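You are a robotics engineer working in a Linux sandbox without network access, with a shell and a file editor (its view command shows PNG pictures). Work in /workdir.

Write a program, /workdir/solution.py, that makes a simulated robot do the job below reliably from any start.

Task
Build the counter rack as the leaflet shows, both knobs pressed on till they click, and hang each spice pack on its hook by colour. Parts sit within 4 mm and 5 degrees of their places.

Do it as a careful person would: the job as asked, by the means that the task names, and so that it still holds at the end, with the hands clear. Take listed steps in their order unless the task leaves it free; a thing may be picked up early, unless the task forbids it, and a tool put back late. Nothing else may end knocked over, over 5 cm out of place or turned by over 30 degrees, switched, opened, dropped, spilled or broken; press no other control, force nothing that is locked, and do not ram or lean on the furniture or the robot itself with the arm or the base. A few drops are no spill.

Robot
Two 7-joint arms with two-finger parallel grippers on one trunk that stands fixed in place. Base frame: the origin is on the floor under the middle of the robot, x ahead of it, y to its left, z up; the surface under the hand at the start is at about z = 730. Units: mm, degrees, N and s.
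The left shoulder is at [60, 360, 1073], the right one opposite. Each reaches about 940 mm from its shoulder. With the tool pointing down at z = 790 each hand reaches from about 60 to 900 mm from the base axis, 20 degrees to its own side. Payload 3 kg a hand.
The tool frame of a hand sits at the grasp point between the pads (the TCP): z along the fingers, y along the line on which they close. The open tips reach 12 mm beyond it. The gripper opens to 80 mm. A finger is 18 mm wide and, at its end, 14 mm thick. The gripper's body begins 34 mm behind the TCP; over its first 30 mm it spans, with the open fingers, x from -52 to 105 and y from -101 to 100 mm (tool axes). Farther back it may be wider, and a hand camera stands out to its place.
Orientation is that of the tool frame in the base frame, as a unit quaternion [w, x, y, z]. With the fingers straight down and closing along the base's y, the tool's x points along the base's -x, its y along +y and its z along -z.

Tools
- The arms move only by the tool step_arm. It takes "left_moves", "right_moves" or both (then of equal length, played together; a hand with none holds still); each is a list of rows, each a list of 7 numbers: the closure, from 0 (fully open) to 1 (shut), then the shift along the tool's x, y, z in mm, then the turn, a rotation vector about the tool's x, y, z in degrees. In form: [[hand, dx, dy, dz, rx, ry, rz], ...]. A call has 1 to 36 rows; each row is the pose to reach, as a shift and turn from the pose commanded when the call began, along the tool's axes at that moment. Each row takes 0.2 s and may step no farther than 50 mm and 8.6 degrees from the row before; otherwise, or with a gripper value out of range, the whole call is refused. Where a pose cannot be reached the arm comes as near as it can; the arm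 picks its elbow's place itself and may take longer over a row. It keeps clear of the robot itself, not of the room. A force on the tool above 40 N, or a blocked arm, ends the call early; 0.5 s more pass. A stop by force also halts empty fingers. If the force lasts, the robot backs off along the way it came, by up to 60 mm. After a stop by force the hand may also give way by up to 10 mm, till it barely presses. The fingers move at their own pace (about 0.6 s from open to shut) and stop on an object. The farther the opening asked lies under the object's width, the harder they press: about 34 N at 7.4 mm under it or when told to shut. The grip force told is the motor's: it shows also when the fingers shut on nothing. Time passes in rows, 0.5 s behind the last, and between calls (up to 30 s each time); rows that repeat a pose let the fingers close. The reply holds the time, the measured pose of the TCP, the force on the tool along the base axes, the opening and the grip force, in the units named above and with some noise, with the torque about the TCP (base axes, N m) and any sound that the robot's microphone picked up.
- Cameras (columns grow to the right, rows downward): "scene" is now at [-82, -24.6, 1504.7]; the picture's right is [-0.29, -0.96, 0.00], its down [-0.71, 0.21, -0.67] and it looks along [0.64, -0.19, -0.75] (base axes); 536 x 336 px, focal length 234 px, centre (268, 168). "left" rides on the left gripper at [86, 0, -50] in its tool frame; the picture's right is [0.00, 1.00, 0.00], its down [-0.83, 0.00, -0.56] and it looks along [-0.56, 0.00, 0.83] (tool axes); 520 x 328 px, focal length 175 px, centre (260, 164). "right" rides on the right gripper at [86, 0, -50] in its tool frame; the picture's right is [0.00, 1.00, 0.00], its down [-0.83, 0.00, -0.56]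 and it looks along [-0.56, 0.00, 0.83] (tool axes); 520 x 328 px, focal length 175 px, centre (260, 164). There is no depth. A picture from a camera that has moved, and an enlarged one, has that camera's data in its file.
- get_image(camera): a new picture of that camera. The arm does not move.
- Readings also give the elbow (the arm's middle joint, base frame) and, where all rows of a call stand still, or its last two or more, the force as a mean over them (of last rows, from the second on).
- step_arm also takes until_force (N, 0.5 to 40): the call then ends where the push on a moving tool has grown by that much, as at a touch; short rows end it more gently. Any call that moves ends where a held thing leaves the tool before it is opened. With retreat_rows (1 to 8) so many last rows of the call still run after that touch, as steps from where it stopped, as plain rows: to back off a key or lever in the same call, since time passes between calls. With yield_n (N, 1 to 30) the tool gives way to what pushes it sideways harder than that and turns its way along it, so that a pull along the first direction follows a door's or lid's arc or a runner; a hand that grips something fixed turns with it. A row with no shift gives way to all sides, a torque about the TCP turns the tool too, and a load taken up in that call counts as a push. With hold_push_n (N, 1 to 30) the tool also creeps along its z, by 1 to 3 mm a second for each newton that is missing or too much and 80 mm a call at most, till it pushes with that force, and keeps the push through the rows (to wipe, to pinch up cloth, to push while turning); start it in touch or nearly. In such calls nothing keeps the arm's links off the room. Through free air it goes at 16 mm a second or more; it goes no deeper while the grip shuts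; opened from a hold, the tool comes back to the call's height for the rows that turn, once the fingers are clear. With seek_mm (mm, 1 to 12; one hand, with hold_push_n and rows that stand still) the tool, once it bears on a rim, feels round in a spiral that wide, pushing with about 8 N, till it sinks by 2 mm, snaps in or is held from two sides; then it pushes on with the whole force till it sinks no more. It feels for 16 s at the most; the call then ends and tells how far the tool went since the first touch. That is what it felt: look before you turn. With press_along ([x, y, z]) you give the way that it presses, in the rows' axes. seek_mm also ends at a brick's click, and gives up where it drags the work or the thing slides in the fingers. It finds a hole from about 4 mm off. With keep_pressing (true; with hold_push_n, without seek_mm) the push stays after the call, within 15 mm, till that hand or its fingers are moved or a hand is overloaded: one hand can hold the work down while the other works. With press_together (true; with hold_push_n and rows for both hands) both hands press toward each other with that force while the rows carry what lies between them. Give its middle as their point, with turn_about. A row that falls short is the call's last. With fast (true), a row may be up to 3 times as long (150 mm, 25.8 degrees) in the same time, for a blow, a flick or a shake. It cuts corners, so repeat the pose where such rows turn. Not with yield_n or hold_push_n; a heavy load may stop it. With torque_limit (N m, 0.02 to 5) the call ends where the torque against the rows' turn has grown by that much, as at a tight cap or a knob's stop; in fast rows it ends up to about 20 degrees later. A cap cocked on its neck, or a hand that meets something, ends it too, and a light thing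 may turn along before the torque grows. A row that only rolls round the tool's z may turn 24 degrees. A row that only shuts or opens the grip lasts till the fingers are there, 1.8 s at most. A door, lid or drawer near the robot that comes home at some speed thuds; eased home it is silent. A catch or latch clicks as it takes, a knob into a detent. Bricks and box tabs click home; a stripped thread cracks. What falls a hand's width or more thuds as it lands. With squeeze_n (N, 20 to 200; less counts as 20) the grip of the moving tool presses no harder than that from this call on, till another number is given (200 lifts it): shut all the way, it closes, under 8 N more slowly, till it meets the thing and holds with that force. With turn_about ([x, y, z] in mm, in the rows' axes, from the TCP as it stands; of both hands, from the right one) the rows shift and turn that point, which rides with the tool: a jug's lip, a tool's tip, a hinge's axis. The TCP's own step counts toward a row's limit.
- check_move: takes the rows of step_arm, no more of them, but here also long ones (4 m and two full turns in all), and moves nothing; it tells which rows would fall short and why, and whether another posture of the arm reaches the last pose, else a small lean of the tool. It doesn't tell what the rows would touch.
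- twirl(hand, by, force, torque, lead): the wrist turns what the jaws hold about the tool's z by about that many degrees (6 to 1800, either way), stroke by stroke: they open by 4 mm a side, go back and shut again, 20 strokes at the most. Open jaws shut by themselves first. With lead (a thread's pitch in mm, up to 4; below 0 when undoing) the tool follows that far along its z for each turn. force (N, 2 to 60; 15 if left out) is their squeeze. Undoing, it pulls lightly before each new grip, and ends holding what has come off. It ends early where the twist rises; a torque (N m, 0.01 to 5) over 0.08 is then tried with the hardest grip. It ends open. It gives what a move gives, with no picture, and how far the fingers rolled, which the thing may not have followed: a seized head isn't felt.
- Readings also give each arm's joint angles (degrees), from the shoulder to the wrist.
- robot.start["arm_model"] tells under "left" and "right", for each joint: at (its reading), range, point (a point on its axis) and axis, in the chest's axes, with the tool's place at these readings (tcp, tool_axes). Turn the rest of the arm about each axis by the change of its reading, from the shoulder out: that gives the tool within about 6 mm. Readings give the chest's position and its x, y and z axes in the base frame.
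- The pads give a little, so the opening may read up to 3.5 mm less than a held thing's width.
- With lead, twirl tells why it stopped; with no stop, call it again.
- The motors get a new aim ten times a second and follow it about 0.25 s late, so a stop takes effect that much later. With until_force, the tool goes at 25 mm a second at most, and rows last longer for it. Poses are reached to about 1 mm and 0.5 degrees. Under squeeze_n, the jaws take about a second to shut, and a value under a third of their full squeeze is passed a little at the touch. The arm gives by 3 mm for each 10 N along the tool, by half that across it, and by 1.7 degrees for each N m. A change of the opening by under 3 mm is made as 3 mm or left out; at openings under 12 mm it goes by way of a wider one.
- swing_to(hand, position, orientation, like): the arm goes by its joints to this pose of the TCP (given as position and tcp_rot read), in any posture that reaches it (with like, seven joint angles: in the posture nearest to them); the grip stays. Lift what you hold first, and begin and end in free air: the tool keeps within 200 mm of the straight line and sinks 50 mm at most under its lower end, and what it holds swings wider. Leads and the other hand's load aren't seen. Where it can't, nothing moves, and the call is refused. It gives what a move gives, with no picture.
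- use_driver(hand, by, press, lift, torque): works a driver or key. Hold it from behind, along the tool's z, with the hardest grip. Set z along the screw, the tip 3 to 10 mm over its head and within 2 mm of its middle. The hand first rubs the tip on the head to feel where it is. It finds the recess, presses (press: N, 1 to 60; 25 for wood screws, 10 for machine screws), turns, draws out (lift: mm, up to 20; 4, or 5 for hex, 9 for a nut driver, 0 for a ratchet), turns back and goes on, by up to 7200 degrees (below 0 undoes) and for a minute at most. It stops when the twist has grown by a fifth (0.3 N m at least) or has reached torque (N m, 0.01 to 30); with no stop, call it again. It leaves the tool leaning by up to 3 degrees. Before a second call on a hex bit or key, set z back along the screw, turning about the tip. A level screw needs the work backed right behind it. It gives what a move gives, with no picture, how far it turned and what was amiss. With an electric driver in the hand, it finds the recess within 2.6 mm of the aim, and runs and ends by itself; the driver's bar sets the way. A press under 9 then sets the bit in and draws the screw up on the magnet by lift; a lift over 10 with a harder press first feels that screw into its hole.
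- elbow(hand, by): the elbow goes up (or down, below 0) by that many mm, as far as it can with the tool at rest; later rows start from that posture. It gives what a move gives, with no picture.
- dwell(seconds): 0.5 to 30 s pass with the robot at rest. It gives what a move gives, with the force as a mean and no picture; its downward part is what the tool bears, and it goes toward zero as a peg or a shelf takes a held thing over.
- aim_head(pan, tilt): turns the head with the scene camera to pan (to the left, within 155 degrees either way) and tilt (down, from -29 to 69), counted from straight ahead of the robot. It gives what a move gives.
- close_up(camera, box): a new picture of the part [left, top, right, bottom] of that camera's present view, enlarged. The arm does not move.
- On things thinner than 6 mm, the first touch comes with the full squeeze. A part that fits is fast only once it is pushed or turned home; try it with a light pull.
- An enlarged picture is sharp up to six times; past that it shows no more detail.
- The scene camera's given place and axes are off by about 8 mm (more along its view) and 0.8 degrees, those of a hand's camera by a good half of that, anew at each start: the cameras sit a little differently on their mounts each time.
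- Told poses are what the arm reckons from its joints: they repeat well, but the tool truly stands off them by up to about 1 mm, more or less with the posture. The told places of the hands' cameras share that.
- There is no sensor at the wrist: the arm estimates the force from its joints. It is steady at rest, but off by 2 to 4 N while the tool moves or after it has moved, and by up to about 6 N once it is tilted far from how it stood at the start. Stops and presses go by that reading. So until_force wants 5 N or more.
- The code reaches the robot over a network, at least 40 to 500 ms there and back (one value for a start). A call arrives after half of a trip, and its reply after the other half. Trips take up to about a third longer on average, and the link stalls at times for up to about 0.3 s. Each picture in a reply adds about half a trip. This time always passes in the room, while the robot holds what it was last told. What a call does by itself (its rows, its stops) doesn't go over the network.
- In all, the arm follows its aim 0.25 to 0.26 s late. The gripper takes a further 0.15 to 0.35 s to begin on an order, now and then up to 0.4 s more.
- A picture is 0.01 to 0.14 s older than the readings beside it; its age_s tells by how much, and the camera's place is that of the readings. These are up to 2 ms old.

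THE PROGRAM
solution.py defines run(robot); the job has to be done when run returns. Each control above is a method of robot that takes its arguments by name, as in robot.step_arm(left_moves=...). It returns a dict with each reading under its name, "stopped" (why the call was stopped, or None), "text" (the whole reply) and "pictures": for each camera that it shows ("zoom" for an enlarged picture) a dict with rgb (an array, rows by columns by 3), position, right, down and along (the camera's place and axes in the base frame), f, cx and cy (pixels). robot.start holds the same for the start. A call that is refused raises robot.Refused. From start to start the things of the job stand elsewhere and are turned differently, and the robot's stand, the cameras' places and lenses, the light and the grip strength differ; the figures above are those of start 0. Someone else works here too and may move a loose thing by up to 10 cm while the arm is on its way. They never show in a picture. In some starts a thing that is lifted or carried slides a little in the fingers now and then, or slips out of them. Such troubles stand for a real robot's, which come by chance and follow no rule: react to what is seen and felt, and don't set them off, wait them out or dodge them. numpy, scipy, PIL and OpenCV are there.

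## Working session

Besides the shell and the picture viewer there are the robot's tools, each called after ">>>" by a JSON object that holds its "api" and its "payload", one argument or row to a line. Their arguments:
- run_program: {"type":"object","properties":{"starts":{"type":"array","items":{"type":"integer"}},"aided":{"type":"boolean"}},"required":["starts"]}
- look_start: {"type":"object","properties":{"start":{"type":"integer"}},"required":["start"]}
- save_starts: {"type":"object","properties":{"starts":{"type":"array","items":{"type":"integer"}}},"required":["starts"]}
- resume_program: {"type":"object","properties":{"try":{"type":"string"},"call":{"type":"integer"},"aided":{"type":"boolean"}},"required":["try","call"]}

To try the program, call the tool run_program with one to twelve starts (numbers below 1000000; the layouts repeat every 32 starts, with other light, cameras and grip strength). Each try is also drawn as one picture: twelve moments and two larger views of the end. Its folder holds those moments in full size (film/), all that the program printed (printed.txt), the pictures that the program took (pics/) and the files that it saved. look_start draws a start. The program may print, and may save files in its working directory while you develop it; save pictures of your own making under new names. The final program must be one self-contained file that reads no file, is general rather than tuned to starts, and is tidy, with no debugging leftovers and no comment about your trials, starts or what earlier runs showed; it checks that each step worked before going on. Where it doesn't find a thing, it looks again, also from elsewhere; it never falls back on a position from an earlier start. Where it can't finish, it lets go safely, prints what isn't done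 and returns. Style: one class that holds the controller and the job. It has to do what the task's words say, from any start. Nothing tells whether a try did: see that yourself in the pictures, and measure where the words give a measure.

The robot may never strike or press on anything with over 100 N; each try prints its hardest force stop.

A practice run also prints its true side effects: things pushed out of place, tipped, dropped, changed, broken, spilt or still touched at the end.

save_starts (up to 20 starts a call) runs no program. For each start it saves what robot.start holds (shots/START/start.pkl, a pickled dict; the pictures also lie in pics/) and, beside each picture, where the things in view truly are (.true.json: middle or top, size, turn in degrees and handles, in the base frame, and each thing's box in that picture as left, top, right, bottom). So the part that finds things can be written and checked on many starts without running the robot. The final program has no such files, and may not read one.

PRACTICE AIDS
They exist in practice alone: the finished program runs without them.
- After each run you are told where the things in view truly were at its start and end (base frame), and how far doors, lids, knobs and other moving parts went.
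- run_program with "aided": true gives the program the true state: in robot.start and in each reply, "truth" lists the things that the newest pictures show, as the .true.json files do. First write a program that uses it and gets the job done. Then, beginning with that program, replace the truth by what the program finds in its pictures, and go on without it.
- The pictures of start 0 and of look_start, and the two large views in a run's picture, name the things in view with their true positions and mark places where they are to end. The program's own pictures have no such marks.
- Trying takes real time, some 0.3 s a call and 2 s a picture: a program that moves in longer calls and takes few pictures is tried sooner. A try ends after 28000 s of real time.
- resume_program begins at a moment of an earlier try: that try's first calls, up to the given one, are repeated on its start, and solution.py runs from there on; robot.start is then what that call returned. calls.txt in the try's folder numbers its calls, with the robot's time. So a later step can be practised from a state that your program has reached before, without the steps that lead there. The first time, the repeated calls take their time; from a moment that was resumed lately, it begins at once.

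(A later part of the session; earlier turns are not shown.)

```bash
cd /workdir && sed -n 520,760p src/g_job.py
```

```text
            raise RuntimeError('the part is not seen clearly in the fingers')
        return way

    def insert(self, place):
        """Brings the held part into its place. Where it catches, it is aimed anew and tried a little aside."""
        kind, heading = place.kind, spin(z=lean_and_yaw(self.tool())[1])
        for count, (x, y) in enumerate([(0, 0), (0, 0), (1, 0), (-1, 0), (0, 0.8), (0, -0.8), (2, 0), (-2, 0)]):
            way = self.line_up(place, pose(apply(heading, (x, y, 0)) * (0.7 + kind.play)))
            if self.press(kind, way[-1], kind.push * min(1 + count / 10, 1.35)) if kind.push else self.thread(way):
                return
            self.slide(way[0], 5)
        raise RuntimeError('the part does not go into its place')

    def press(self, kind, home, force):
        """Lowers the held part till it bears; True if it is then home, and has clicked where it has to."""
        self.clicked = False
        self.slide(shift(z=-3 - 0.35 * force) @ home, 2 if kind.way_in[0, 2] > 30 else 1.2, until_force=force)
        return self.clicked if kind is KNOB else self.tool()[2, 3] - home[2, 3] < 4

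    def thread(self, way):
        """Leads the held pack over the tip of its hook and along it."""
        return self.play([step for a, b in zip(way, way[1:]) for step in line(a, b, 3)], until_force=6)

    def push_back(self, spot, run_up, opening):
        """With the sides of the fingertips, gently pushes what is before a spot of the rack back as far as the spot."""
        pushing = pose(spot, self.foot.pose) @ spin(y=-10) @ DOWN @ shift(9, 0, -12)
        clear = pose(-run_up * self.foot.pose[:3, 0]) @ pushing
        self.opening = opening
        self.travel(clear)
        self.slide(pushing, 1.5, until_force=8)
        self.slide(clear, 1.5)

    def recover(self):
        """After a mishap: lays down what is still in the hand, or takes the empty hand up and unwinds the arm."""
        if self.held is None:
            if self.tool()[2, 3] < self.floor() + 260:
                self.slide(self.tool() @ shift(z=-30), 10)
            self.rise(300)
            self.swing(self.tool(), unwound(self.arms[self.hand], self.joints()))
            return
        kind, space = self.held.kind, self.space()
        gives = restings(kind, space, self.board.pose, self.arms, self.main)(self.hand, self.grip)
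        give = best_end(self.arms[self.hand], kind, self.grip, gives, space)
        if give.cost < np.inf:
            self.lay_down(give)
        else:
            self.slide(shift(z=space.floor - lowest(kind.shape, self.held.pose)) @ self.tool(), 4, until_force=6)
            self.release(min(self.grip.width + 10, 80))

    # ------------------------------------------------------------ the job

    def prepare(self):
        """Finds the rack and calibrates the cameras on it."""
        for self.hand in self.arms:
            self.park()
        self.find_foot()
        self.main = min(self.arms, key=lambda hand: length(self.arms[hand].points[0] - middle_of(self.foot)))
        self.hand = self.main
        self.measure_foot()
        self.park()
        stretches = [apply(self.foot.pose, block(200, 380, 0, 50, y=y)) for y in (0, 220, -220)]
        self.adopt('scene', [self.shoot('scene', stretch) for stretch in stretches])

    def choose(self, kind, goal):
        """Picks a loose part of the kind, best an upright one near its goal, and takes a close look at it."""
        self.use(self.main)
        parts = self.seek(kind)
        if not parts:
            raise RuntimeError('the part is not to be found')
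        part = min(parts, key=lambda part: gap(part.pose, goal)[0] + 2 * angle(part.pose[:3, 2], UP) + 100 * part.tries)
        part.tries += 1
        if not self.locate(part, part.pose):
            self.lose(part)
            raise RuntimeError('the part is not where it was seen')
        if kind is SIGN:
            # Its lower edge is easily mistaken for its shadow, so the upper one tells if it stands in its holder.
            x, y, z = apply(inverse(self.board.pose) @ part.pose, 55 * UP)
            if np.hypot(x - SIGN_HOLDER, z - 55) < 7:
                part.pose = self.board.pose @ shift(SIGN_HOLDER, y)
        return part

    def draw_out_sign(self):
        """Slides the sign along its holder: right behind the finished rack the hand would have no room for it."""
        part = self.choose(SIGN, self.foot.pose)
        x, y, z = apply(inverse(self.board.pose), middle_of(part))
        if abs(x - SIGN_HOLDER) < 8 and y > SIGN_DRAWN_OUT + 15 and z > 20:
            move = pose(self.board.pose[:3, 1] * (SIGN_DRAWN_OUT - y))
            plan = self.plan(part, move @ part.pose)
            self.take(plan)
            start, lift = self.tool(), shift(z=2.5)
            way = [lift @ start, *line(lift @ start, lift @ move @ start, 5), move @ start]
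            arrived = self.play(way, until_force=9)
            self.release(plan.take.opening)
            if not arrived:
                raise RuntimeError('the sign caught on something')
        self.sign_ready, part.tries = True, 0

    def cramped_knobs(self):
        """The knobs so near the arm's base that the hand, to take them, has to lean to where the rack will stand."""
        return [part for part in self.at_hand(KNOB)
                if part.tries < 3 and length((middle_of(part) - self.arms[self.main].points[0])[:2]) < 290]

    def draw_out_knob(self):
        plan = self.plan(self.choose(KNOB, self.cramped_knobs()[0].pose))
        self.take(plan)
        self.lay_down(plan.give)

    def fill_place(self):
        """One go at the next place: fetches a part for it and puts it in, or lays it down for a better grip."""
        place = self.open_places()[0]
        seat = self.seat(place)
        part = self.choose(place.kind, seat)
        if hangs(part, seat):
            self.push_back(apply(seat, (-4, 0, part.kind.bearing - 7)), 38, opening=18)
            part.pose = nearest(part.kind, seat, part.pose)
        elif misplacement(part, seat) > 0.7:
            plan = self.plan(part, seat)
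            if plan.cost > DETOUR and self.lay_better(part, plan.cost):
                return
            self.take(plan)
            self.in_doubt, self.upright = True, False
            hover = self.seat(place, offset=part.kind.way_in[0] + 20 * unit(part.kind.way_in[0]))
            self.carry(hover @ inverse(seat) @ plan.give.tool)
            self.insert(place)
            self.release(plan.give.opening)
        place.part = part
        if self.offset(place) > 0.75:
            self.inspect(place)
        self.in_doubt = not self.open_places()

    def lay_better(self, part, cost):
        """Lays a part down anew, if that is clearly easier than what seating it from where it lies would cost."""
        detour = self.plan(part)
        if min(cost, detour.cost) == np.inf:
            detour = self.plan(part, holds=makeshift_grips(part, self.dice))
        if detour.cost + DETOUR / 2 >= cost:
            return False
        self.take(detour)
        self.lay_down(detour.give)
        return True

    def straighten(self):
        """Eases both posts upright by their knobs: the weight of the packs has drawn them forward in their sockets."""
        self.use(self.main)
        for side in SIDES:
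            self.push_back(apply(self.foot.pose, (23, 140 * side, 192)), 16, opening=0)
        self.upright = True

    def inspect(self, place):
        """Looks at a placed part from several sides, and frees the place if the part is not right in it."""
        part = place.part
        offset = self.offset(place, self.look(self.zone(middle_of(part), part.shape.radius + 30, part), 4))
        if offset > min(0.8 + 0.1 * part.tries, 1.2):
            place.part = None
            if offset == np.inf and not self.locate(part, part.pose):
                self.lose(part)
            raise RuntimeError(f'the {place.name} does not sit right')

    def review(self):
        """Looks the whole rack over: follows it if it has been pushed, and inspects the parts that look amiss."""
        self.use(self.main)
        self.park()
        views = self.look(self.zone(apply(self.foot.pose, 110 * UP), 180), 4)
        filled = [place for place in self.places if place.part is not None]
        ghost, level = body(FOOT.shape, self.foot.pose), (4, 4, 0.01, 0.01, 0.01, 1.5)
        align([ghost], ghost.pose, level, views, self.known(self.foot), self.dice, coarse=2)
        seen = fit(views, [ghost], [freedom([ghost], level)], self.known(self.foot))
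        if seen > CLEAR and (np.array(gap(ghost.pose, self.foot.pose)) > (1.5, 0.5)).any():
            move = ghost.pose @ inverse(self.foot.pose)
            for thing in [self.foot] + [place.part for place in filled]:
                thing.pose = move @ thing.pose
        carriers = [base for place in filled for base in place.bases]
        for place in filled:
            before = place.part.pose
            amiss = not among(place, carriers) and self.offset(place, views) > 0.9
            place.part.pose = before
            if amiss:
                self.inspect(place)
        self.in_doubt = False

    def next_step(self):
        if 'scene' not in self.tints:
            return self.prepare
        if not self.sign_ready:
            return self.draw_out_sign
        if self.places[0].part is None and self.cramped_knobs():
            return self.draw_out_knob
        if not (self.upright or self.open_places()):
            return self.straighten
        if self.in_doubt:
            return self.review
        return self.fill_place if self.open_places() else None

    def build(self):
        """Takes step after step till the job is done or one step has failed too often."""
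        tries, mishap = Counter(), None
        for step in iter(self.next_step, None):
            stage = step, len(self.open_places())
            tries[stage] += 1
            if tries[stage] > 16:
                break
            try:
                if mishap:
                    self.recover()
                step()
                mishap = None
            except (RuntimeError, self.robot.Refused) as error:
                mishap = error
        with suppress(RuntimeError, self.robot.Refused):
            if mishap:
                self.recover()
            self.park()
        if self.next_step():
            undone = ', '.join(place.name for place in self.open_places()) or 'the last check'
            print(f'Not done: {undone} ({mishap or "no good grip was found"}).')
        else:
            print('The rack is built and the packs hang on it.')


def run(robot):
    RackBuilder(robot).build()
```

>>> {"api": "run_program", "payload": {
  "starts": [200,201,202,203,204,205,206,207,208,209,210,211]
}}

```text
start 200: the program ran to its end; ended at 1235 s after 572 calls; force stops 0; side effects: none; picture: runs/034_start200/film.png
truly, at the start (base frame, mm): rack post middle [670.0, -115.0, 833.0], turned -90.0 degrees; rack post middle [670.0, -545.0, 833.0], turned -90.0 degrees; hook rail middle [438.0, -261.0, 765.0], turned -83.0 degrees; display hook middle [567.0, -79.0, 748.0], turned -124.0 degrees; pepper pack middle [510.0, -570.0, 802.0], turned -90.0 degrees; display hook middle [435.0, -22.0, 745.0], turned -12.0 degrees; turmeric pack middle [600.0, -570.0, 802.0], turned -90.0 degrees; display hook middle [540.0, -18.0, 745.0], turned -91.0 degrees; chilli pack middle [510.0, -658.0, 802.0], turned -90.0 degrees;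 display hook middle [492.0, 80.0, 745.0], turned 162.0 degrees; cinnamon pack middle [600.0, -658.0, 802.0], turned -90.0 degrees; card sign middle [705.0, -330.0, 767.0], turned -90.0 degrees; post knob middle [379.0, -66.0, 750.0], turned 171.0 degrees; post knob middle [397.0, -564.0, 750.0], turned -84.0 degrees; counter rack work board middle [555.0, -330.0, 753.0], turned -90.0 degrees; rack foot middle [598.0, -330.0, 763.0], turned -90.0 degrees
truly, at the end (base frame, mm): rack post middle [625.0, -190.0, 837.0], turned 45.0 degrees; rack post middle [625.0, -470.0, 837.0], turned 63.0 degrees; hook rail middle [626.0, -330.0, 921.0], turned -90.0 degrees; display hook middle [462.0, -130.0, 748.0], turned -21.0 degrees; pepper pack middle [510.0, -570.0, 802.0], turned -90.0 degrees; display hook middle [597.0, -362.0, 920.0], turned -90.0 degrees; turmeric pack middle [600.0, -570.0, 802.0], turned -90.0 degrees; display hook middle [597.0, -298.0, 920.0], turned -90.0 degrees; chilli pack middle [510.0, -658.0, 802.0], turned -90.0 degrees; display hook middle [597.0, -235.0, 920.0], turned -90.0 degrees; cinnamon pack middle [600.0, -658.0, 802.0], turned -90.0 degrees; card sign middle [706.0, -488.0, 767.0], turned -90.0 degrees; post knob middle [625.0, -190.0, 930.0], turned -160.0 degrees
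truly, parts that move: kitchen scale tare button slides from 0 (shut) to 2 (open) mm: -0 at the start, -0 to -0 on the way, -0 at the end
Not done: hook 4, green pack, yellow pack, red pack, blue pack, sign (no good grip was found).
3106s cpu 378 laid hook r; laid hook r; laid hook r; laid hook r; laid hook r; laid hook r; laid hook r; laid hook r; laid hook r; laid hook r; laid hook r; laid hook r; laid hook r; laid hook r; laid hook r; laid hook r

start 201: the program ran to its end; ended at 936 s after 517 calls; force stops 0; side effects: none; picture: runs/034_start201/film.png
truly, at the start (base frame, mm): rack post middle [620.0, -65.0, 833.0], turned -90.0 degrees; rack post middle [620.0, -495.0, 833.0], turned -90.0 degrees; hook rail middle [396.0, -280.0, 765.0], turned -90.0 degrees; display hook middle [502.0, -79.0, 745.0], turned -61.0 degrees; pepper pack middle [460.0, -520.0, 802.0], turned -90.0 degrees; display hook middle [368.0, 73.0, 745.0], turned -70.0 degrees; turmeric pack middle [550.0, -520.0, 802.0], turned -90.0 degrees; display hook middle [603.0, 110.0, 745.0], turned 155.0 degrees; chilli pack middle [460.0, -608.0, 802.0], turned -90.0 degrees; display hook middle [476.0, 105.0, 745.0], turned -38.0 degrees; cinnamon pack middle [550.0, -608.0, 802.0], turned -90.0 degrees; card sign middle [655.0, -280.0, 767.0], turned -90.0 degrees; post knob middle [377.0, -463.0, 750.0], turned -78.0 degrees; rack foot middle [548.0, -280.0, 763.0], turned -90.0 degrees; counter rack work board middle [505.0, -280.0, 753.0], turned -90.0 degrees; kitchen scale tare button middle [664.0, 345.0, 779.0], slid to -0.0 (shut 0.0, open 2.0)
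truly, at the end (base frame, mm): rack post middle [575.0, -140.0, 837.0], turned 56.0 degrees; rack post middle [575.0, -420.0, 837.0], turned 6.0 degrees; hook rail middle [575.0, -280.0, 921.0], turned -90.0 degrees; display hook middle [545.0, -248.0, 918.0], turned -90.0 degrees; pepper pack middle [543.0, -184.0, 871.0], turned -90.0 degrees; display hook middle [545.0, -376.0, 918.0], turned -90.0 degrees; turmeric pack middle [543.0, -248.0, 871.0], turned -91.0 degrees; display hook middle [545.0, -312.0, 918.0], turned -90.0 degrees; chilli pack middle [544.0, -312.0, 871.0], turned -90.0 degrees; display hook middle [544.0, -184.0, 918.0], turned -90.0 degrees; cinnamon pack middle [546.0, -376.0, 871.0], turned -90.0 degrees; card sign middle [582.0, -265.0, 948.0], turned -90.0 degrees; post knob middle [575.0, -420.0, 930.0], turned 132.0 degrees; post knob middle [574.0, -140.0, 930.0], turned 39.0 degrees
truly, parts that move: kitchen scale tare button slides from 0 (shut) to 2 (open) mm: -0 at the start, -0 to -0 on the way, -0 at the end
The rack is built and the packs hang on it.
2743s cpu 312 laid hook r; sign: part slipped out of fingers

start 202: the program ran to its end; ended at 955 s after 508 calls; force stops 0; side effects: none; picture: runs/034_start202/film.png
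truly, at the start (base frame, mm): rack post middle [720.0, -115.0, 833.0], turned -90.0 degrees; rack post middle [720.0, -545.0, 833.0], turned -90.0 degrees; hook rail middle [539.0, -348.0, 757.0], turned 80.0 degrees; display hook middle [675.0, -101.0, 748.0], turned 87.0 degrees; pepper pack middle [560.0, -570.0, 802.0], turned -90.0 degrees; display hook middle [528.0, -60.0, 745.0], turned 29.0 degrees; turmeric pack middle [650.0, -570.0, 802.0], turned -90.0 degrees; display hook middle [666.0, -28.0, 745.0], turned -79.0 degrees; chilli pack middle [560.0, -658.0, 802.0], turned -90.0 degrees; display hook middle [605.0, 60.0, 745.0], turned -146.0 degrees; cinnamon pack middle [650.0, -658.0, 802.0], turned -90.0 degrees; card sign middle [755.0, -330.0, 767.0], turned -90.0 degrees; post knob middle [457.0, -95.0, 750.0], turned 41.0 degrees; post knob middle [477.0, -605.0, 750.0], turned -2.0 degrees; counter rack work board middle [605.0, -330.0, 753.0], turned -90.0 degrees; kitchen scale tare button middle [764.0, 295.0, 779.0], slid to -0.0 (shut 0.0, open 2.0)
truly, at the end (base frame, mm): rack post middle [675.0, -190.0, 837.0], turned -38.0 degrees; rack post middle [675.0, -470.0, 837.0], turned 166.0 degrees; hook rail middle [674.0, -330.0, 921.0], turned -90.0 degrees; display hook middle [644.0, -426.0, 918.0], turned -90.0 degrees; pepper pack middle [643.0, -235.0, 871.0], turned -90.0 degrees; display hook middle [644.0, -362.0, 918.0], turned -90.0 degrees; turmeric pack middle [644.0, -298.0, 871.0], turned -90.0 degrees; display hook middle [644.0, -298.0, 918.0], turned -90.0 degrees; chilli pack middle [644.0, -362.0, 871.0], turned -91.0 degrees; display hook middle [644.0, -234.0, 918.0], turned -90.0 degrees; cinnamon pack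 middle [644.0, -426.0, 871.0], turned -90.0 degrees; card sign middle [681.0, -330.0, 948.0], turned -90.0 degrees; post knob middle [675.0, -190.0, 930.0], turned 76.0 degrees; post knob middle [674.0, -470.0, 930.0], turned 84.0 degrees
truly, parts that move: kitchen scale tare button slides from 0 (shut) to 2 (open) mm: -0 at the start, -0 to -0 on the way, -0 at the end
The rack is built and the packs hang on it.
2707s cpu 314 laid hook r; laid hook r

start 203: the program ran to its end; ended at 1090 s after 347 calls; force stops 0; side effects: none; picture: runs/034_start203/film.png
truly, at the start (base frame, mm): rack post middle [620.0, -15.0, 833.0], turned -90.0 degrees; rack post middle [620.0, -445.0, 833.0], turned -90.0 degrees; hook rail middle [334.0, -427.0, 757.0], turned 91.0 degrees; display hook middle [531.0, -5.0, 756.0], turned -90.0 degrees; pepper pack middle [460.0, -470.0, 802.0], turned -90.0 degrees; display hook middle [446.0, 50.0, 756.0], turned -90.0 degrees; turmeric pack middle [550.0, -470.0, 802.0], turned -90.0 degrees; display hook middle [571.0, 76.0, 745.0], turned -96.0 degrees; chilli pack middle [460.0, -558.0, 802.0], turned -90.0 degrees; display hook middle [540.0, 153.0, 745.0], turned 159.0 degrees; cinnamon pack middle [550.0, -558.0, 802.0], turned -90.0 degrees; card sign middle [655.0, -230.0, 767.0], turned -90.0 degrees; post knob middle [351.0, -66.0, 750.0], turned 173.0 degrees; post knob middle [439.0, -390.0, 750.0], turned -49.0 degrees; rack foot middle [548.0, -230.0, 763.0], turned -90.0 degrees; counter rack work board middle [505.0, -230.0, 753.0], turned -90.0 degrees
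truly, at the end (base frame, mm): rack post middle [575.0, -90.0, 837.0], turned 117.0 degrees; rack post middle [575.0, -370.0, 838.0], turned -80.0 degrees; hook rail middle [576.0, -230.0, 921.0], turned -90.0 degrees; display hook middle [531.0, -5.0, 756.0], turned -90.0 degrees; pepper pack middle [460.0, -470.0, 802.0], turned -90.0 degrees; display hook middle [446.0, 50.0, 756.0], turned -90.0 degrees; turmeric pack middle [550.0, -470.0, 802.0], turned -90.0 degrees; display hook middle [571.0, 76.0, 745.0], turned -96.0 degrees; chilli pack middle [460.0, -558.0, 802.0], turned -90.0 degrees; display hook middle [540.0, 153.0, 745.0], turned 159.0 degrees; cinnamon pack middle [550.0, -558.0, 802.0], turned -90.0 degrees; card sign middle [654.0, -388.0, 767.0], turned -90.0 degrees; post knob middle [575.0, -90.0, 930.0], turned -156.0 degrees; post knob middle [459.0, -428.0, 750.0], turned -6.0 degrees
truly, parts that move: kitchen scale tare button slides from 0 (shut) to 2 (open) mm: -0 at the start, -0 to -0 on the way, -0 at the end
Not done: right knob, hook 2, hook 3, hook 1, hook 4, green pack, yellow pack, red pack, blue pack, sign (the hand cannot get at the part).
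2966s cpu 587 right knob: part slipped out of fingers; right knob: hand cannot get at part; right knob: hand cannot get at part; right knob: hand cannot get at part; right knob: hand cannot get at part; right knob: hand cannot get at part; right knob: hand cannot get at part; right knob: hand cannot get at part; right knob: hand cannot get at part; right knob: hand cannot get at part; right knob: hand cannot get at part; right knob: hand cannot get at part; right knob: hand cannot get at part; right knob: hand cannot get at part; right knob: hand cannot get at part; right knob: hand cannot get at part

start 204: the program ran to its end; ended at 1034 s after 507 calls; force stops 0; side effects: none; picture: runs/034_start204/film.png
truly, at the start (base frame, mm): rack post middle [770.0, -165.0, 833.0], turned -90.0 degrees; rack post middle [770.0, -595.0, 833.0], turned -90.0 degrees; hook rail middle [518.0, -383.0, 763.0], turned 101.0 degrees; display hook middle [681.0, -155.0, 756.0], turned -90.0 degrees; pepper pack middle [610.0, -620.0, 802.0], turned -90.0 degrees; display hook middle [609.0, -153.0, 745.0], turned -11.0 degrees; turmeric pack middle [700.0, -620.0, 802.0], turned -90.0 degrees; display hook middle [690.0, -92.0, 745.0], turned 3.0 degrees; chilli pack middle [610.0, -708.0, 802.0], turned -90.0 degrees; display hook middle [574.0, -10.0, 745.0], turned 150.0 degrees; cinnamon pack middle [700.0, -708.0, 802.0], turned -90.0 degrees; card sign middle [805.0, -380.0, 767.0], turned -90.0 degrees; post knob middle [502.0, -165.0, 750.0], turned 64.0 degrees; post knob middle [479.0, -647.0, 750.0], turned -69.0 degrees
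truly, at the end (base frame, mm): rack post middle [725.0, -240.0, 837.0], turned -89.0 degrees; rack post middle [725.0, -520.0, 837.0], turned -14.0 degrees; hook rail middle [725.0, -380.0, 921.0], turned -90.0 degrees; display hook middle [695.0, -348.0, 918.0], turned -90.0 degrees; pepper pack middle [692.0, -285.0, 871.0], turned -91.0 degrees; display hook middle [695.0, -412.0, 918.0], turned -90.0 degrees; turmeric pack middle [695.0, -347.0, 871.0], turned -90.0 degrees; display hook middle [695.0, -284.0, 918.0], turned -90.0 degrees; chilli pack middle [693.0, -413.0, 871.0], turned -90.0 degrees; display hook middle [695.0, -476.0, 918.0], turned -90.0 degrees; cinnamon pack middle [693.0, -476.0, 871.0], turned -91.0 degrees; card sign middle [732.0, -380.0, 948.0], turned -90.0 degrees; post knob middle [725.0, -520.0, 930.0], turned 105.0 degrees; post knob middle [725.0, -240.0, 930.0], turned 27.0 degrees
truly, parts that move: kitchen scale tare button slides from 0 (shut) to 2 (open) mm: -0 at the start, -0 to -0 on the way, -0 at the end
The rack is built and the packs hang on it.
2810s cpu 317 miss post; miss post; left knob: part is no longer where it was seen

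start 205: the program ran to its end; ended at 1039 s after 486 calls; force stops 0; side effects: none; picture: runs/034_start205/film.png
truly, at the start (base frame, mm): rack post middle [720.0, -65.0, 833.0], turned -90.0 degrees; rack post middle [720.0, -495.0, 833.0], turned -90.0 degrees; hook rail middle [540.0, -304.0, 757.0], turned -80.0 degrees; display hook middle [631.0, -55.0, 756.0], turned -90.0 degrees; pepper pack middle [560.0, -520.0, 802.0], turned -90.0 degrees; display hook middle [563.0, -5.0, 753.0], turned -169.0 degrees; turmeric pack middle [650.0, -520.0, 802.0], turned -90.0 degrees; display hook middle [632.0, -4.0, 745.0], turned 35.0 degrees; chilli pack middle [560.0, -608.0, 802.0], turned -90.0 degrees; display hook middle [568.0, 75.0, 753.0], turned -50.0 degrees; cinnamon pack middle [650.0, -608.0, 802.0], turned -90.0 degrees; card sign middle [755.0, -280.0, 767.0], turned -90.0 degrees; post knob middle [454.0, -70.0, 750.0], turned 82.0 degrees; post knob middle [463.0, -382.0, 750.0], turned 144.0 degrees; kitchen scale tare button middle [764.0, 345.0, 779.0], slid to -0.0 (shut 0.0, open 2.0); counter rack work board middle [605.0, -280.0, 753.0], turned -90.0 degrees
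truly, at the end (base frame, mm): rack post middle [675.0, -140.0, 837.0], turned -94.0 degrees; rack post middle [675.0, -420.0, 837.0], turned -45.0 degrees; hook rail middle [675.0, -279.0, 921.0], turned -90.0 degrees; display hook middle [645.0, -247.0, 918.0], turned -90.0 degrees; pepper pack middle [640.0, -182.0, 871.0], turned -90.0 degrees; display hook middle [645.0, -311.0, 918.0], turned -90.0 degrees; turmeric pack middle [645.0, -246.0, 871.0], turned -89.0 degrees; display hook middle [645.0, -375.0, 918.0], turned -90.0 degrees; chilli pack middle [644.0, -312.0, 871.0], turned -90.0 degrees; display hook middle [645.0, -183.0, 918.0], turned -90.0 degrees; cinnamon pack middle [644.0, -375.0, 871.0], turned -90.0 degrees; card sign middle [682.0, -279.0, 948.0], turned -90.0 degrees; post knob middle [675.0, -420.0, 930.0], turned 93.0 degrees; post knob middle [675.0, -140.0, 930.0], turned -155.0 degrees
truly, parts that move: kitchen scale tare button slides from 0 (shut) to 2 (open) mm: -0 at the start, -0 to -0 on the way, -0 at the end
The rack is built and the packs hang on it.
2751s cpu 267 laid hook r

start 206: the program ran to its end; ended at 1495 s after 740 calls; force stops 0; side effects: none; picture: runs/034_start206/film.png
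truly, at the start (base frame, mm): rack post middle [620.0, -65.0, 833.0], turned -90.0 degrees; rack post middle [620.0, -495.0, 833.0], turned -90.0 degrees; hook rail middle [448.0, -292.0, 757.0], turned 93.0 degrees; display hook middle [528.0, -67.0, 753.0], turned 122.0 degrees; pepper pack middle [460.0, -520.0, 802.0], turned -90.0 degrees; display hook middle [392.0, 49.0, 745.0], turned -53.0 degrees; turmeric pack middle [550.0, -520.0, 802.0], turned -90.0 degrees; display hook middle [506.0, 7.0, 745.0], turned -19.0 degrees; chilli pack middle [460.0, -608.0, 802.0], turned -90.0 degrees; display hook middle [452.0, 114.0, 745.0], turned -86.0 degrees; cinnamon pack middle [550.0, -608.0, 802.0], turned -90.0 degrees; card sign middle [655.0, -280.0, 767.0], turned -90.0 degrees; post knob middle [362.0, -94.0, 750.0], turned 65.0 degrees; post knob middle [366.0, -536.0, 750.0], turned -80.0 degrees; rack foot middle [548.0, -280.0, 763.0], turned -90.0 degrees; counter rack work board middle [505.0, -280.0, 753.0], turned -90.0 degrees
truly, at the end (base frame, mm): rack post middle [576.0, -140.0, 837.0], turned -78.0 degrees; rack post middle [575.0, -420.0, 837.0], turned -75.0 degrees; hook rail middle [577.0, -279.0, 921.0], turned -90.0 degrees; display hook middle [547.0, -184.0, 920.0], turned -90.0 degrees; pepper pack middle [460.0, -520.0, 802.0], turned -90.0 degrees; display hook middle [411.0, -81.0, 748.0], turned -21.0 degrees; turmeric pack middle [550.0, -520.0, 802.0], turned -90.0 degrees; display hook middle [547.0, -247.0, 920.0], turned -90.0 degrees; chilli pack middle [460.0, -608.0, 802.0], turned -90.0 degrees; display hook middle [547.0, -311.0, 920.0], turned -90.0 degrees; cinnamon pack middle [550.0, -608.0, 802.0],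 turned -90.0 degrees; card sign middle [655.0, -438.0, 767.0], turned -90.0 degrees; post knob middle [576.0, -140.0, 930.0], turned 82.0 degrees; post knob middle [575.0, -420.0, 930.0], turned 2.0 degrees
truly, parts that move: kitchen scale tare button slides from 0 (shut) to 2 (open) mm: -0 at the start, -0 to -0 on the way, -0 at the end
Not done: hook 4, green pack, yellow pack, red pack, blue pack, sign (no good grip was found).
3535s cpu 515 left knob: part is no longer where it was seen; laid hook r; hook 3: part slipped out of fingers; hook 3: part slipped out of fingers; laid hook r; laid hook r; laid hook r; laid hook r; laid hook r; laid hook r; laid hook r; laid hook r; laid hook r; laid hook r; laid hook r; laid hook r; laid hook r; laid hook r; laid hook r; laid hook r; laid hook r

start 207: the program ran to its end; ended at 973 s after 531 calls; force stops 0; side effects: none; picture: runs/034_start207/film.png
truly, at the start (base frame, mm): rack post middle [520.0, -15.0, 833.0], turned -90.0 degrees; rack post middle [520.0, -445.0, 833.0], turned -90.0 degrees; hook rail middle [329.0, -171.0, 757.0], turned -88.0 degrees; display hook middle [431.0, -5.0, 756.0], turned -90.0 degrees; pepper pack middle [360.0, -470.0, 802.0], turned -90.0 degrees; display hook middle [346.0, 50.0, 756.0], turned -90.0 degrees; turmeric pack middle [450.0, -470.0, 802.0], turned -90.0 degrees; display hook middle [467.0, 71.0, 745.0], turned -75.0 degrees; chilli pack middle [360.0, -558.0, 802.0], turned -90.0 degrees; display hook middle [366.0, 177.0, 745.0], turned 173.0 degrees; cinnamon pack middle [450.0, -558.0, 802.0], turned -90.0 degrees; card sign middle [555.0, -230.0, 767.0], turned -90.0 degrees; post knob middle [313.0, 13.0, 750.0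], turned 42.0 degrees; post knob middle [274.0, -371.0, 750.0], turned -96.0 degrees; rack foot middle [447.0, -230.0, 763.0], turned -90.0 degrees; counter rack work board middle [405.0, -230.0, 753.0], turned -90.0 degrees
truly, at the end (base frame, mm): rack post middle [475.0, -90.0, 837.0], turned 36.0 degrees; rack post middle [475.0, -370.0, 837.0], turned 75.0 degrees; hook rail middle [475.0, -230.0, 921.0], turned -90.0 degrees; display hook middle [444.0, -133.0, 918.0], turned -90.0 degrees; pepper pack middle [445.0, -133.0, 871.0], turned -88.0 degrees; display hook middle [445.0, -198.0, 918.0], turned -90.0 degrees; turmeric pack middle [442.0, -198.0, 871.0], turned -90.0 degrees; display hook middle [445.0, -262.0, 918.0], turned -90.0 degrees; chilli pack middle [444.0, -263.0, 871.0], turned -90.0 degrees; display hook middle [445.0, -326.0, 918.0], turned -90.0 degrees; cinnamon pack middle [444.0, -325.0, 871.0], turned -90.0 degrees; card sign middle [482.0, -230.0, 948.0], turned -90.0 degrees; post knob middle [474.0, -90.0, 930.0], turned 61.0 degrees; post knob middle [475.0, -370.0, 930.0], turned -57.0 degrees; marker pen middle [560.0, 580.0, 769.0], turned -172.0 degrees
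truly, parts that move: kitchen scale tare button slides from 0 (shut) to 2 (open) mm: -0 at the start, -0 to -0 on the way, -0 at the end
The rack is built and the packs hang on it.
2738s cpu 335 laid knob r; laid hook r

start 208: the program ran to its end; ended at 950 s after 518 calls; force stops 0; side effects: none; picture: runs/034_start208/film.png
truly, at the start (base frame, mm): rack post middle [570.0, -65.0, 833.0], turned -90.0 degrees; rack post middle [570.0, -495.0, 833.0], turned -90.0 degrees; hook rail middle [346.0, -280.0, 765.0], turned -90.0 degrees; display hook middle [481.0, -55.0, 756.0], turned -90.0 degrees; pepper pack middle [410.0, -520.0, 802.0], turned -90.0 degrees; display hook middle [415.0, -3.0, 752.0], turned -128.0 degrees; turmeric pack middle [500.0, -520.0, 802.0], turned -90.0 degrees; display hook middle [589.0, 64.0, 745.0], turned -162.0 degrees; chilli pack middle [410.0, -608.0, 802.0], turned -90.0 degrees; display hook middle [431.0, 120.0, 745.0], turned -37.0 degrees; cinnamon pack middle [500.0, -608.0, 802.0], turned -90.0 degrees; card sign middle [605.0, -280.0, 767.0], turned -90.0 degrees; post knob middle [378.0, -96.0, 750.0], turned 98.0 degrees; post knob middle [305.0, -483.0, 750.0], turned -93.0 degrees; rack foot middle [498.0, -280.0, 763.0], turned -90.0 degrees; counter rack work board middle [455.0, -280.0, 753.0], turned -90.0 degrees
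truly, at the end (base frame, mm): rack post middle [525.0, -140.0, 837.0], turned 54.0 degrees; rack post middle [525.0, -420.0, 837.0], turned 77.0 degrees; hook rail middle [525.0, -280.0, 921.0], turned -90.0 degrees; display hook middle [494.0, -184.0, 918.0], turned -90.0 degrees; pepper pack middle [492.0, -183.0, 871.0], turned -90.0 degrees; display hook middle [495.0, -248.0, 918.0], turned -90.0 degrees; turmeric pack middle [492.0, -247.0, 871.0], turned -90.0 degrees; display hook middle [495.0, -312.0, 918.0], turned -90.0 degrees; chilli pack middle [494.0, -311.0, 871.0], turned -91.0 degrees; display hook middle [495.0, -376.0, 918.0], turned -90.0 degrees; cinnamon pack middle [494.0, -376.0, 871.0], turned -90.0 degrees; card sign middle [532.0, -280.0, 948.0], turned -90.0 degrees; post knob middle [524.0, -140.0, 930.0], turned 147.0 degrees; post knob middle [525.0, -420.0, 930.0], turned 115.0 degrees; label card middle [600.0, 705.0, 761.0], its own corners [[565.0, 736.0, 760.0], [584.0, 661.0, 760.0], [635.0, 673.0, 760.0], [616.0, 749.0, 760.0]], 100% lying open; label card middle [600.0, 805.0, 761.0], its own corners [[583.0, 848.0, 760.0], [566.0, 772.0, 760.0], [617.0, 761.0, 760.0], [634.0, 838.0, 760.0]], 100% lying open
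truly, parts that move: kitchen scale tare button slides from 0 (shut) to 2 (open) mm: -0 at the start, -0 to -0 on the way, -0 at the end
The rack is built and the packs hang on it.
2706s cpu 311 laid knob r; laid hook r

start 209: the program ran to its end; ended at 1245 s after 640 calls; force stops 0; side effects: none; picture: runs/034_start209/film.png
truly, at the start (base frame, mm): rack post middle [670.0, -115.0, 833.0], turned -90.0 degrees; rack post middle [670.0, -545.0, 833.0], turned -90.0 degrees; hook rail middle [431.0, -307.0, 764.0], turned 75.0 degrees; display hook middle [581.0, -105.0, 756.0], turned -90.0 degrees; pepper pack middle [510.0, -570.0, 802.0], turned -90.0 degrees; display hook middle [578.0, 67.0, 745.0], turned 137.0 degrees; turmeric pack middle [600.0, -570.0, 802.0], turned -90.0 degrees; display hook middle [601.0, -80.0, 748.0], turned 48.0 degrees; chilli pack middle [510.0, -658.0, 802.0], turned -90.0 degrees; display hook middle [483.0, 72.0, 745.0], turned -62.0 degrees; cinnamon pack middle [600.0, -658.0, 802.0], turned -90.0 degrees; card sign middle [705.0, -330.0, 767.0], turned -90.0 degrees; post knob middle [425.0, -115.0, 750.0], turned -40.0 degrees; post knob middle [384.0, -509.0, 750.0], turned -149.0 degrees; counter rack work board middle [555.0, -330.0, 753.0], turned -90.0 degrees; rack foot middle [598.0, -330.0, 763.0], turned -90.0 degrees
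truly, at the end (base frame, mm): rack post middle [626.0, -190.0, 837.0], turned -45.0 degrees; rack post middle [626.0, -470.0, 837.0], turned 90.0 degrees; hook rail middle [627.0, -330.0, 921.0], turned -90.0 degrees; display hook middle [597.0, -298.0, 920.0], turned -90.0 degrees; pepper pack middle [510.0, -570.0, 802.0], turned -90.0 degrees; display hook middle [597.0, -234.0, 920.0], turned -90.0 degrees; turmeric pack middle [600.0, -570.0, 802.0], turned -90.0 degrees; display hook middle [453.0, -131.0, 748.0], turned -65.0 degrees; chilli pack middle [510.0, -658.0, 802.0], turned -90.0 degrees; display hook middle [597.0, -362.0, 920.0], turned -90.0 degrees; cinnamon pack middle [600.0, -658.0, 802.0], turned -90.0 degrees; card sign middle [707.0, -488.0, 767.0], turned -90.0 degrees; post knob middle [626.0, -190.0, 930.0], turned -3.0 degrees
truly, parts that move: kitchen scale tare button slides from 0 (shut) to 2 (open) mm: -0 at the start, -0 to -0 on the way, -0 at the end
Not done: hook 4, green pack, yellow pack, red pack, blue pack, sign (no good grip was found).
3226s cpu 434 rail: rail does not sit right; laid hook r; laid hook r; laid hook r; laid hook r; laid hook r; laid hook r; laid hook r; laid hook r; laid hook l; laid hook r; laid hook r; laid hook r; laid hook r; laid hook r; laid hook r; laid hook r; laid hook r

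start 210: the program ran to its end; ended at 1179 s after 540 calls; force stops 0; side effects: none; picture: runs/034_start210/film.png
truly, at the start (base frame, mm): rack post middle [620.0, -15.0, 833.0], turned -90.0 degrees; rack post middle [620.0, -445.0, 833.0], turned -90.0 degrees; hook rail middle [396.0, -230.0, 765.0], turned -90.0 degrees; display hook middle [495.0, -32.0, 745.0], turned -95.0 degrees; pepper pack middle [460.0, -470.0, 802.0], turned -90.0 degrees; display hook middle [463.0, 39.0, 753.0], turned -168.0 degrees; turmeric pack middle [550.0, -470.0, 802.0], turned -90.0 degrees; display hook middle [561.0, 69.0, 745.0], turned 48.0 degrees; chilli pack middle [460.0, -558.0, 802.0], turned -90.0 degrees; display hook middle [485.0, 142.0, 745.0], turned -144.0 degrees; cinnamon pack middle [550.0, -558.0, 802.0], turned -90.0 degrees; card sign middle [655.0, -230.0, 767.0], turned -90.0 degrees; post knob middle [437.0, -99.0, 750.0], turned 35.0 degrees; post knob middle [329.0, -483.0, 750.0], turned -156.0 degrees; counter rack work board middle [505.0, -230.0, 753.0], turned -90.0 degrees; rack foot middle [548.0, -230.0, 763.0], turned -90.0 degrees
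truly, at the end (base frame, mm): rack post middle [575.0, -90.0, 837.0], turned 140.0 degrees; rack post middle [575.0, -370.0, 837.0], turned 101.0 degrees; hook rail middle [574.0, -230.0, 921.0], turned -90.0 degrees; display hook middle [544.0, -198.0, 918.0], turned -90.0 degrees; pepper pack middle [543.0, -133.0, 871.0], turned -90.0 degrees; display hook middle [544.0, -261.0, 918.0], turned -90.0 degrees; turmeric pack middle [543.0, -198.0, 871.0], turned -90.0 degrees; display hook middle [544.0, -134.0, 918.0], turned -90.0 degrees; chilli pack middle [541.0, -261.0, 871.0], turned -91.0 degrees; display hook middle [544.0, -325.0, 918.0], turned -90.0 degrees; cinnamon pack middle [543.0, -325.0, 871.0], turned -90.0 degrees; card sign middle [581.0, -228.0, 948.0], turned -90.0 degrees; post knob middle [574.0, -90.0, 930.0], turned 72.0 degrees; post knob middle [574.0, -370.0, 930.0], turned -33.0 degrees
truly, parts that move: kitchen scale tare button slides from 0 (shut) to 2 (open) mm: -0 at the start, -0 to -0 on the way, -0 at the end
The rack is built and the packs hang on it.
2922s cpu 329 laid hook r; laid hook r

start 211: the program ran to its end; ended at 879 s after 476 calls; force stops 0; side effects: none; picture: runs/034_start211/film.png
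truly, at the start (base frame, mm): rack post middle [670.0, -115.0, 833.0], turned -90.0 degrees; rack post middle [670.0, -545.0, 833.0], turned -90.0 degrees; hook rail middle [384.0, -281.0, 757.0], turned -86.0 degrees; display hook middle [574.0, -113.0, 753.0], turned 89.0 degrees; pepper pack middle [510.0, -570.0, 802.0], turned -90.0 degrees; display hook middle [496.0, -50.0, 756.0], turned -90.0 degrees; turmeric pack middle [600.0, -570.0, 802.0], turned -90.0 degrees; display hook middle [596.0, -11.0, 745.0], turned 92.0 degrees; chilli pack middle [510.0, -658.0, 802.0], turned -90.0 degrees; display hook middle [489.0, 20.0, 745.0], turned 25.0 degrees; cinnamon pack middle [600.0, -658.0, 802.0], turned -90.0 degrees; card sign middle [705.0, -330.0, 767.0], turned -90.0 degrees; post knob middle [461.0, -208.0, 750.0], turned 42.0 degrees; post knob middle [428.0, -470.0, 750.0], turned -106.0 degrees; counter rack work board middle [555.0, -330.0, 753.0], turned -90.0 degrees; rack foot middle [598.0, -330.0, 763.0], turned -90.0 degrees
truly, at the end (base frame, mm): rack post middle [625.0, -190.0, 837.0], turned 21.0 degrees; rack post middle [625.0, -470.0, 837.0], turned 38.0 degrees; hook rail middle [625.0, -330.0, 921.0], turned -90.0 degrees; display hook middle [595.0, -299.0, 918.0], turned -90.0 degrees; pepper pack middle [594.0, -235.0, 871.0], turned -90.0 degrees; display hook middle [595.0, -363.0, 918.0], turned -90.0 degrees; turmeric pack middle [594.0, -299.0, 871.0], turned -90.0 degrees; display hook middle [595.0, -235.0, 918.0], turned -90.0 degrees; chilli pack middle [593.0, -361.0, 871.0], turned -91.0 degrees; display hook middle [595.0, -426.0, 918.0], turned -90.0 degrees; cinnamon pack middle [594.0, -427.0, 871.0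], turned -90.0 degrees; card sign middle [632.0, -331.0, 948.0], turned -90.0 degrees; post knob middle [625.0, -190.0, 930.0], turned 156.0 degrees; post knob middle [625.0, -470.0, 930.0], turned -24.0 degrees
truly, parts that move: kitchen scale tare button slides from 0 (shut) to 2 (open) mm: -0 at the start, -0 to -0 on the way, -0 at the end
The rack is built and the packs hang on it.
2664s cpu 327 left knob: part is no longer where it was seen
```

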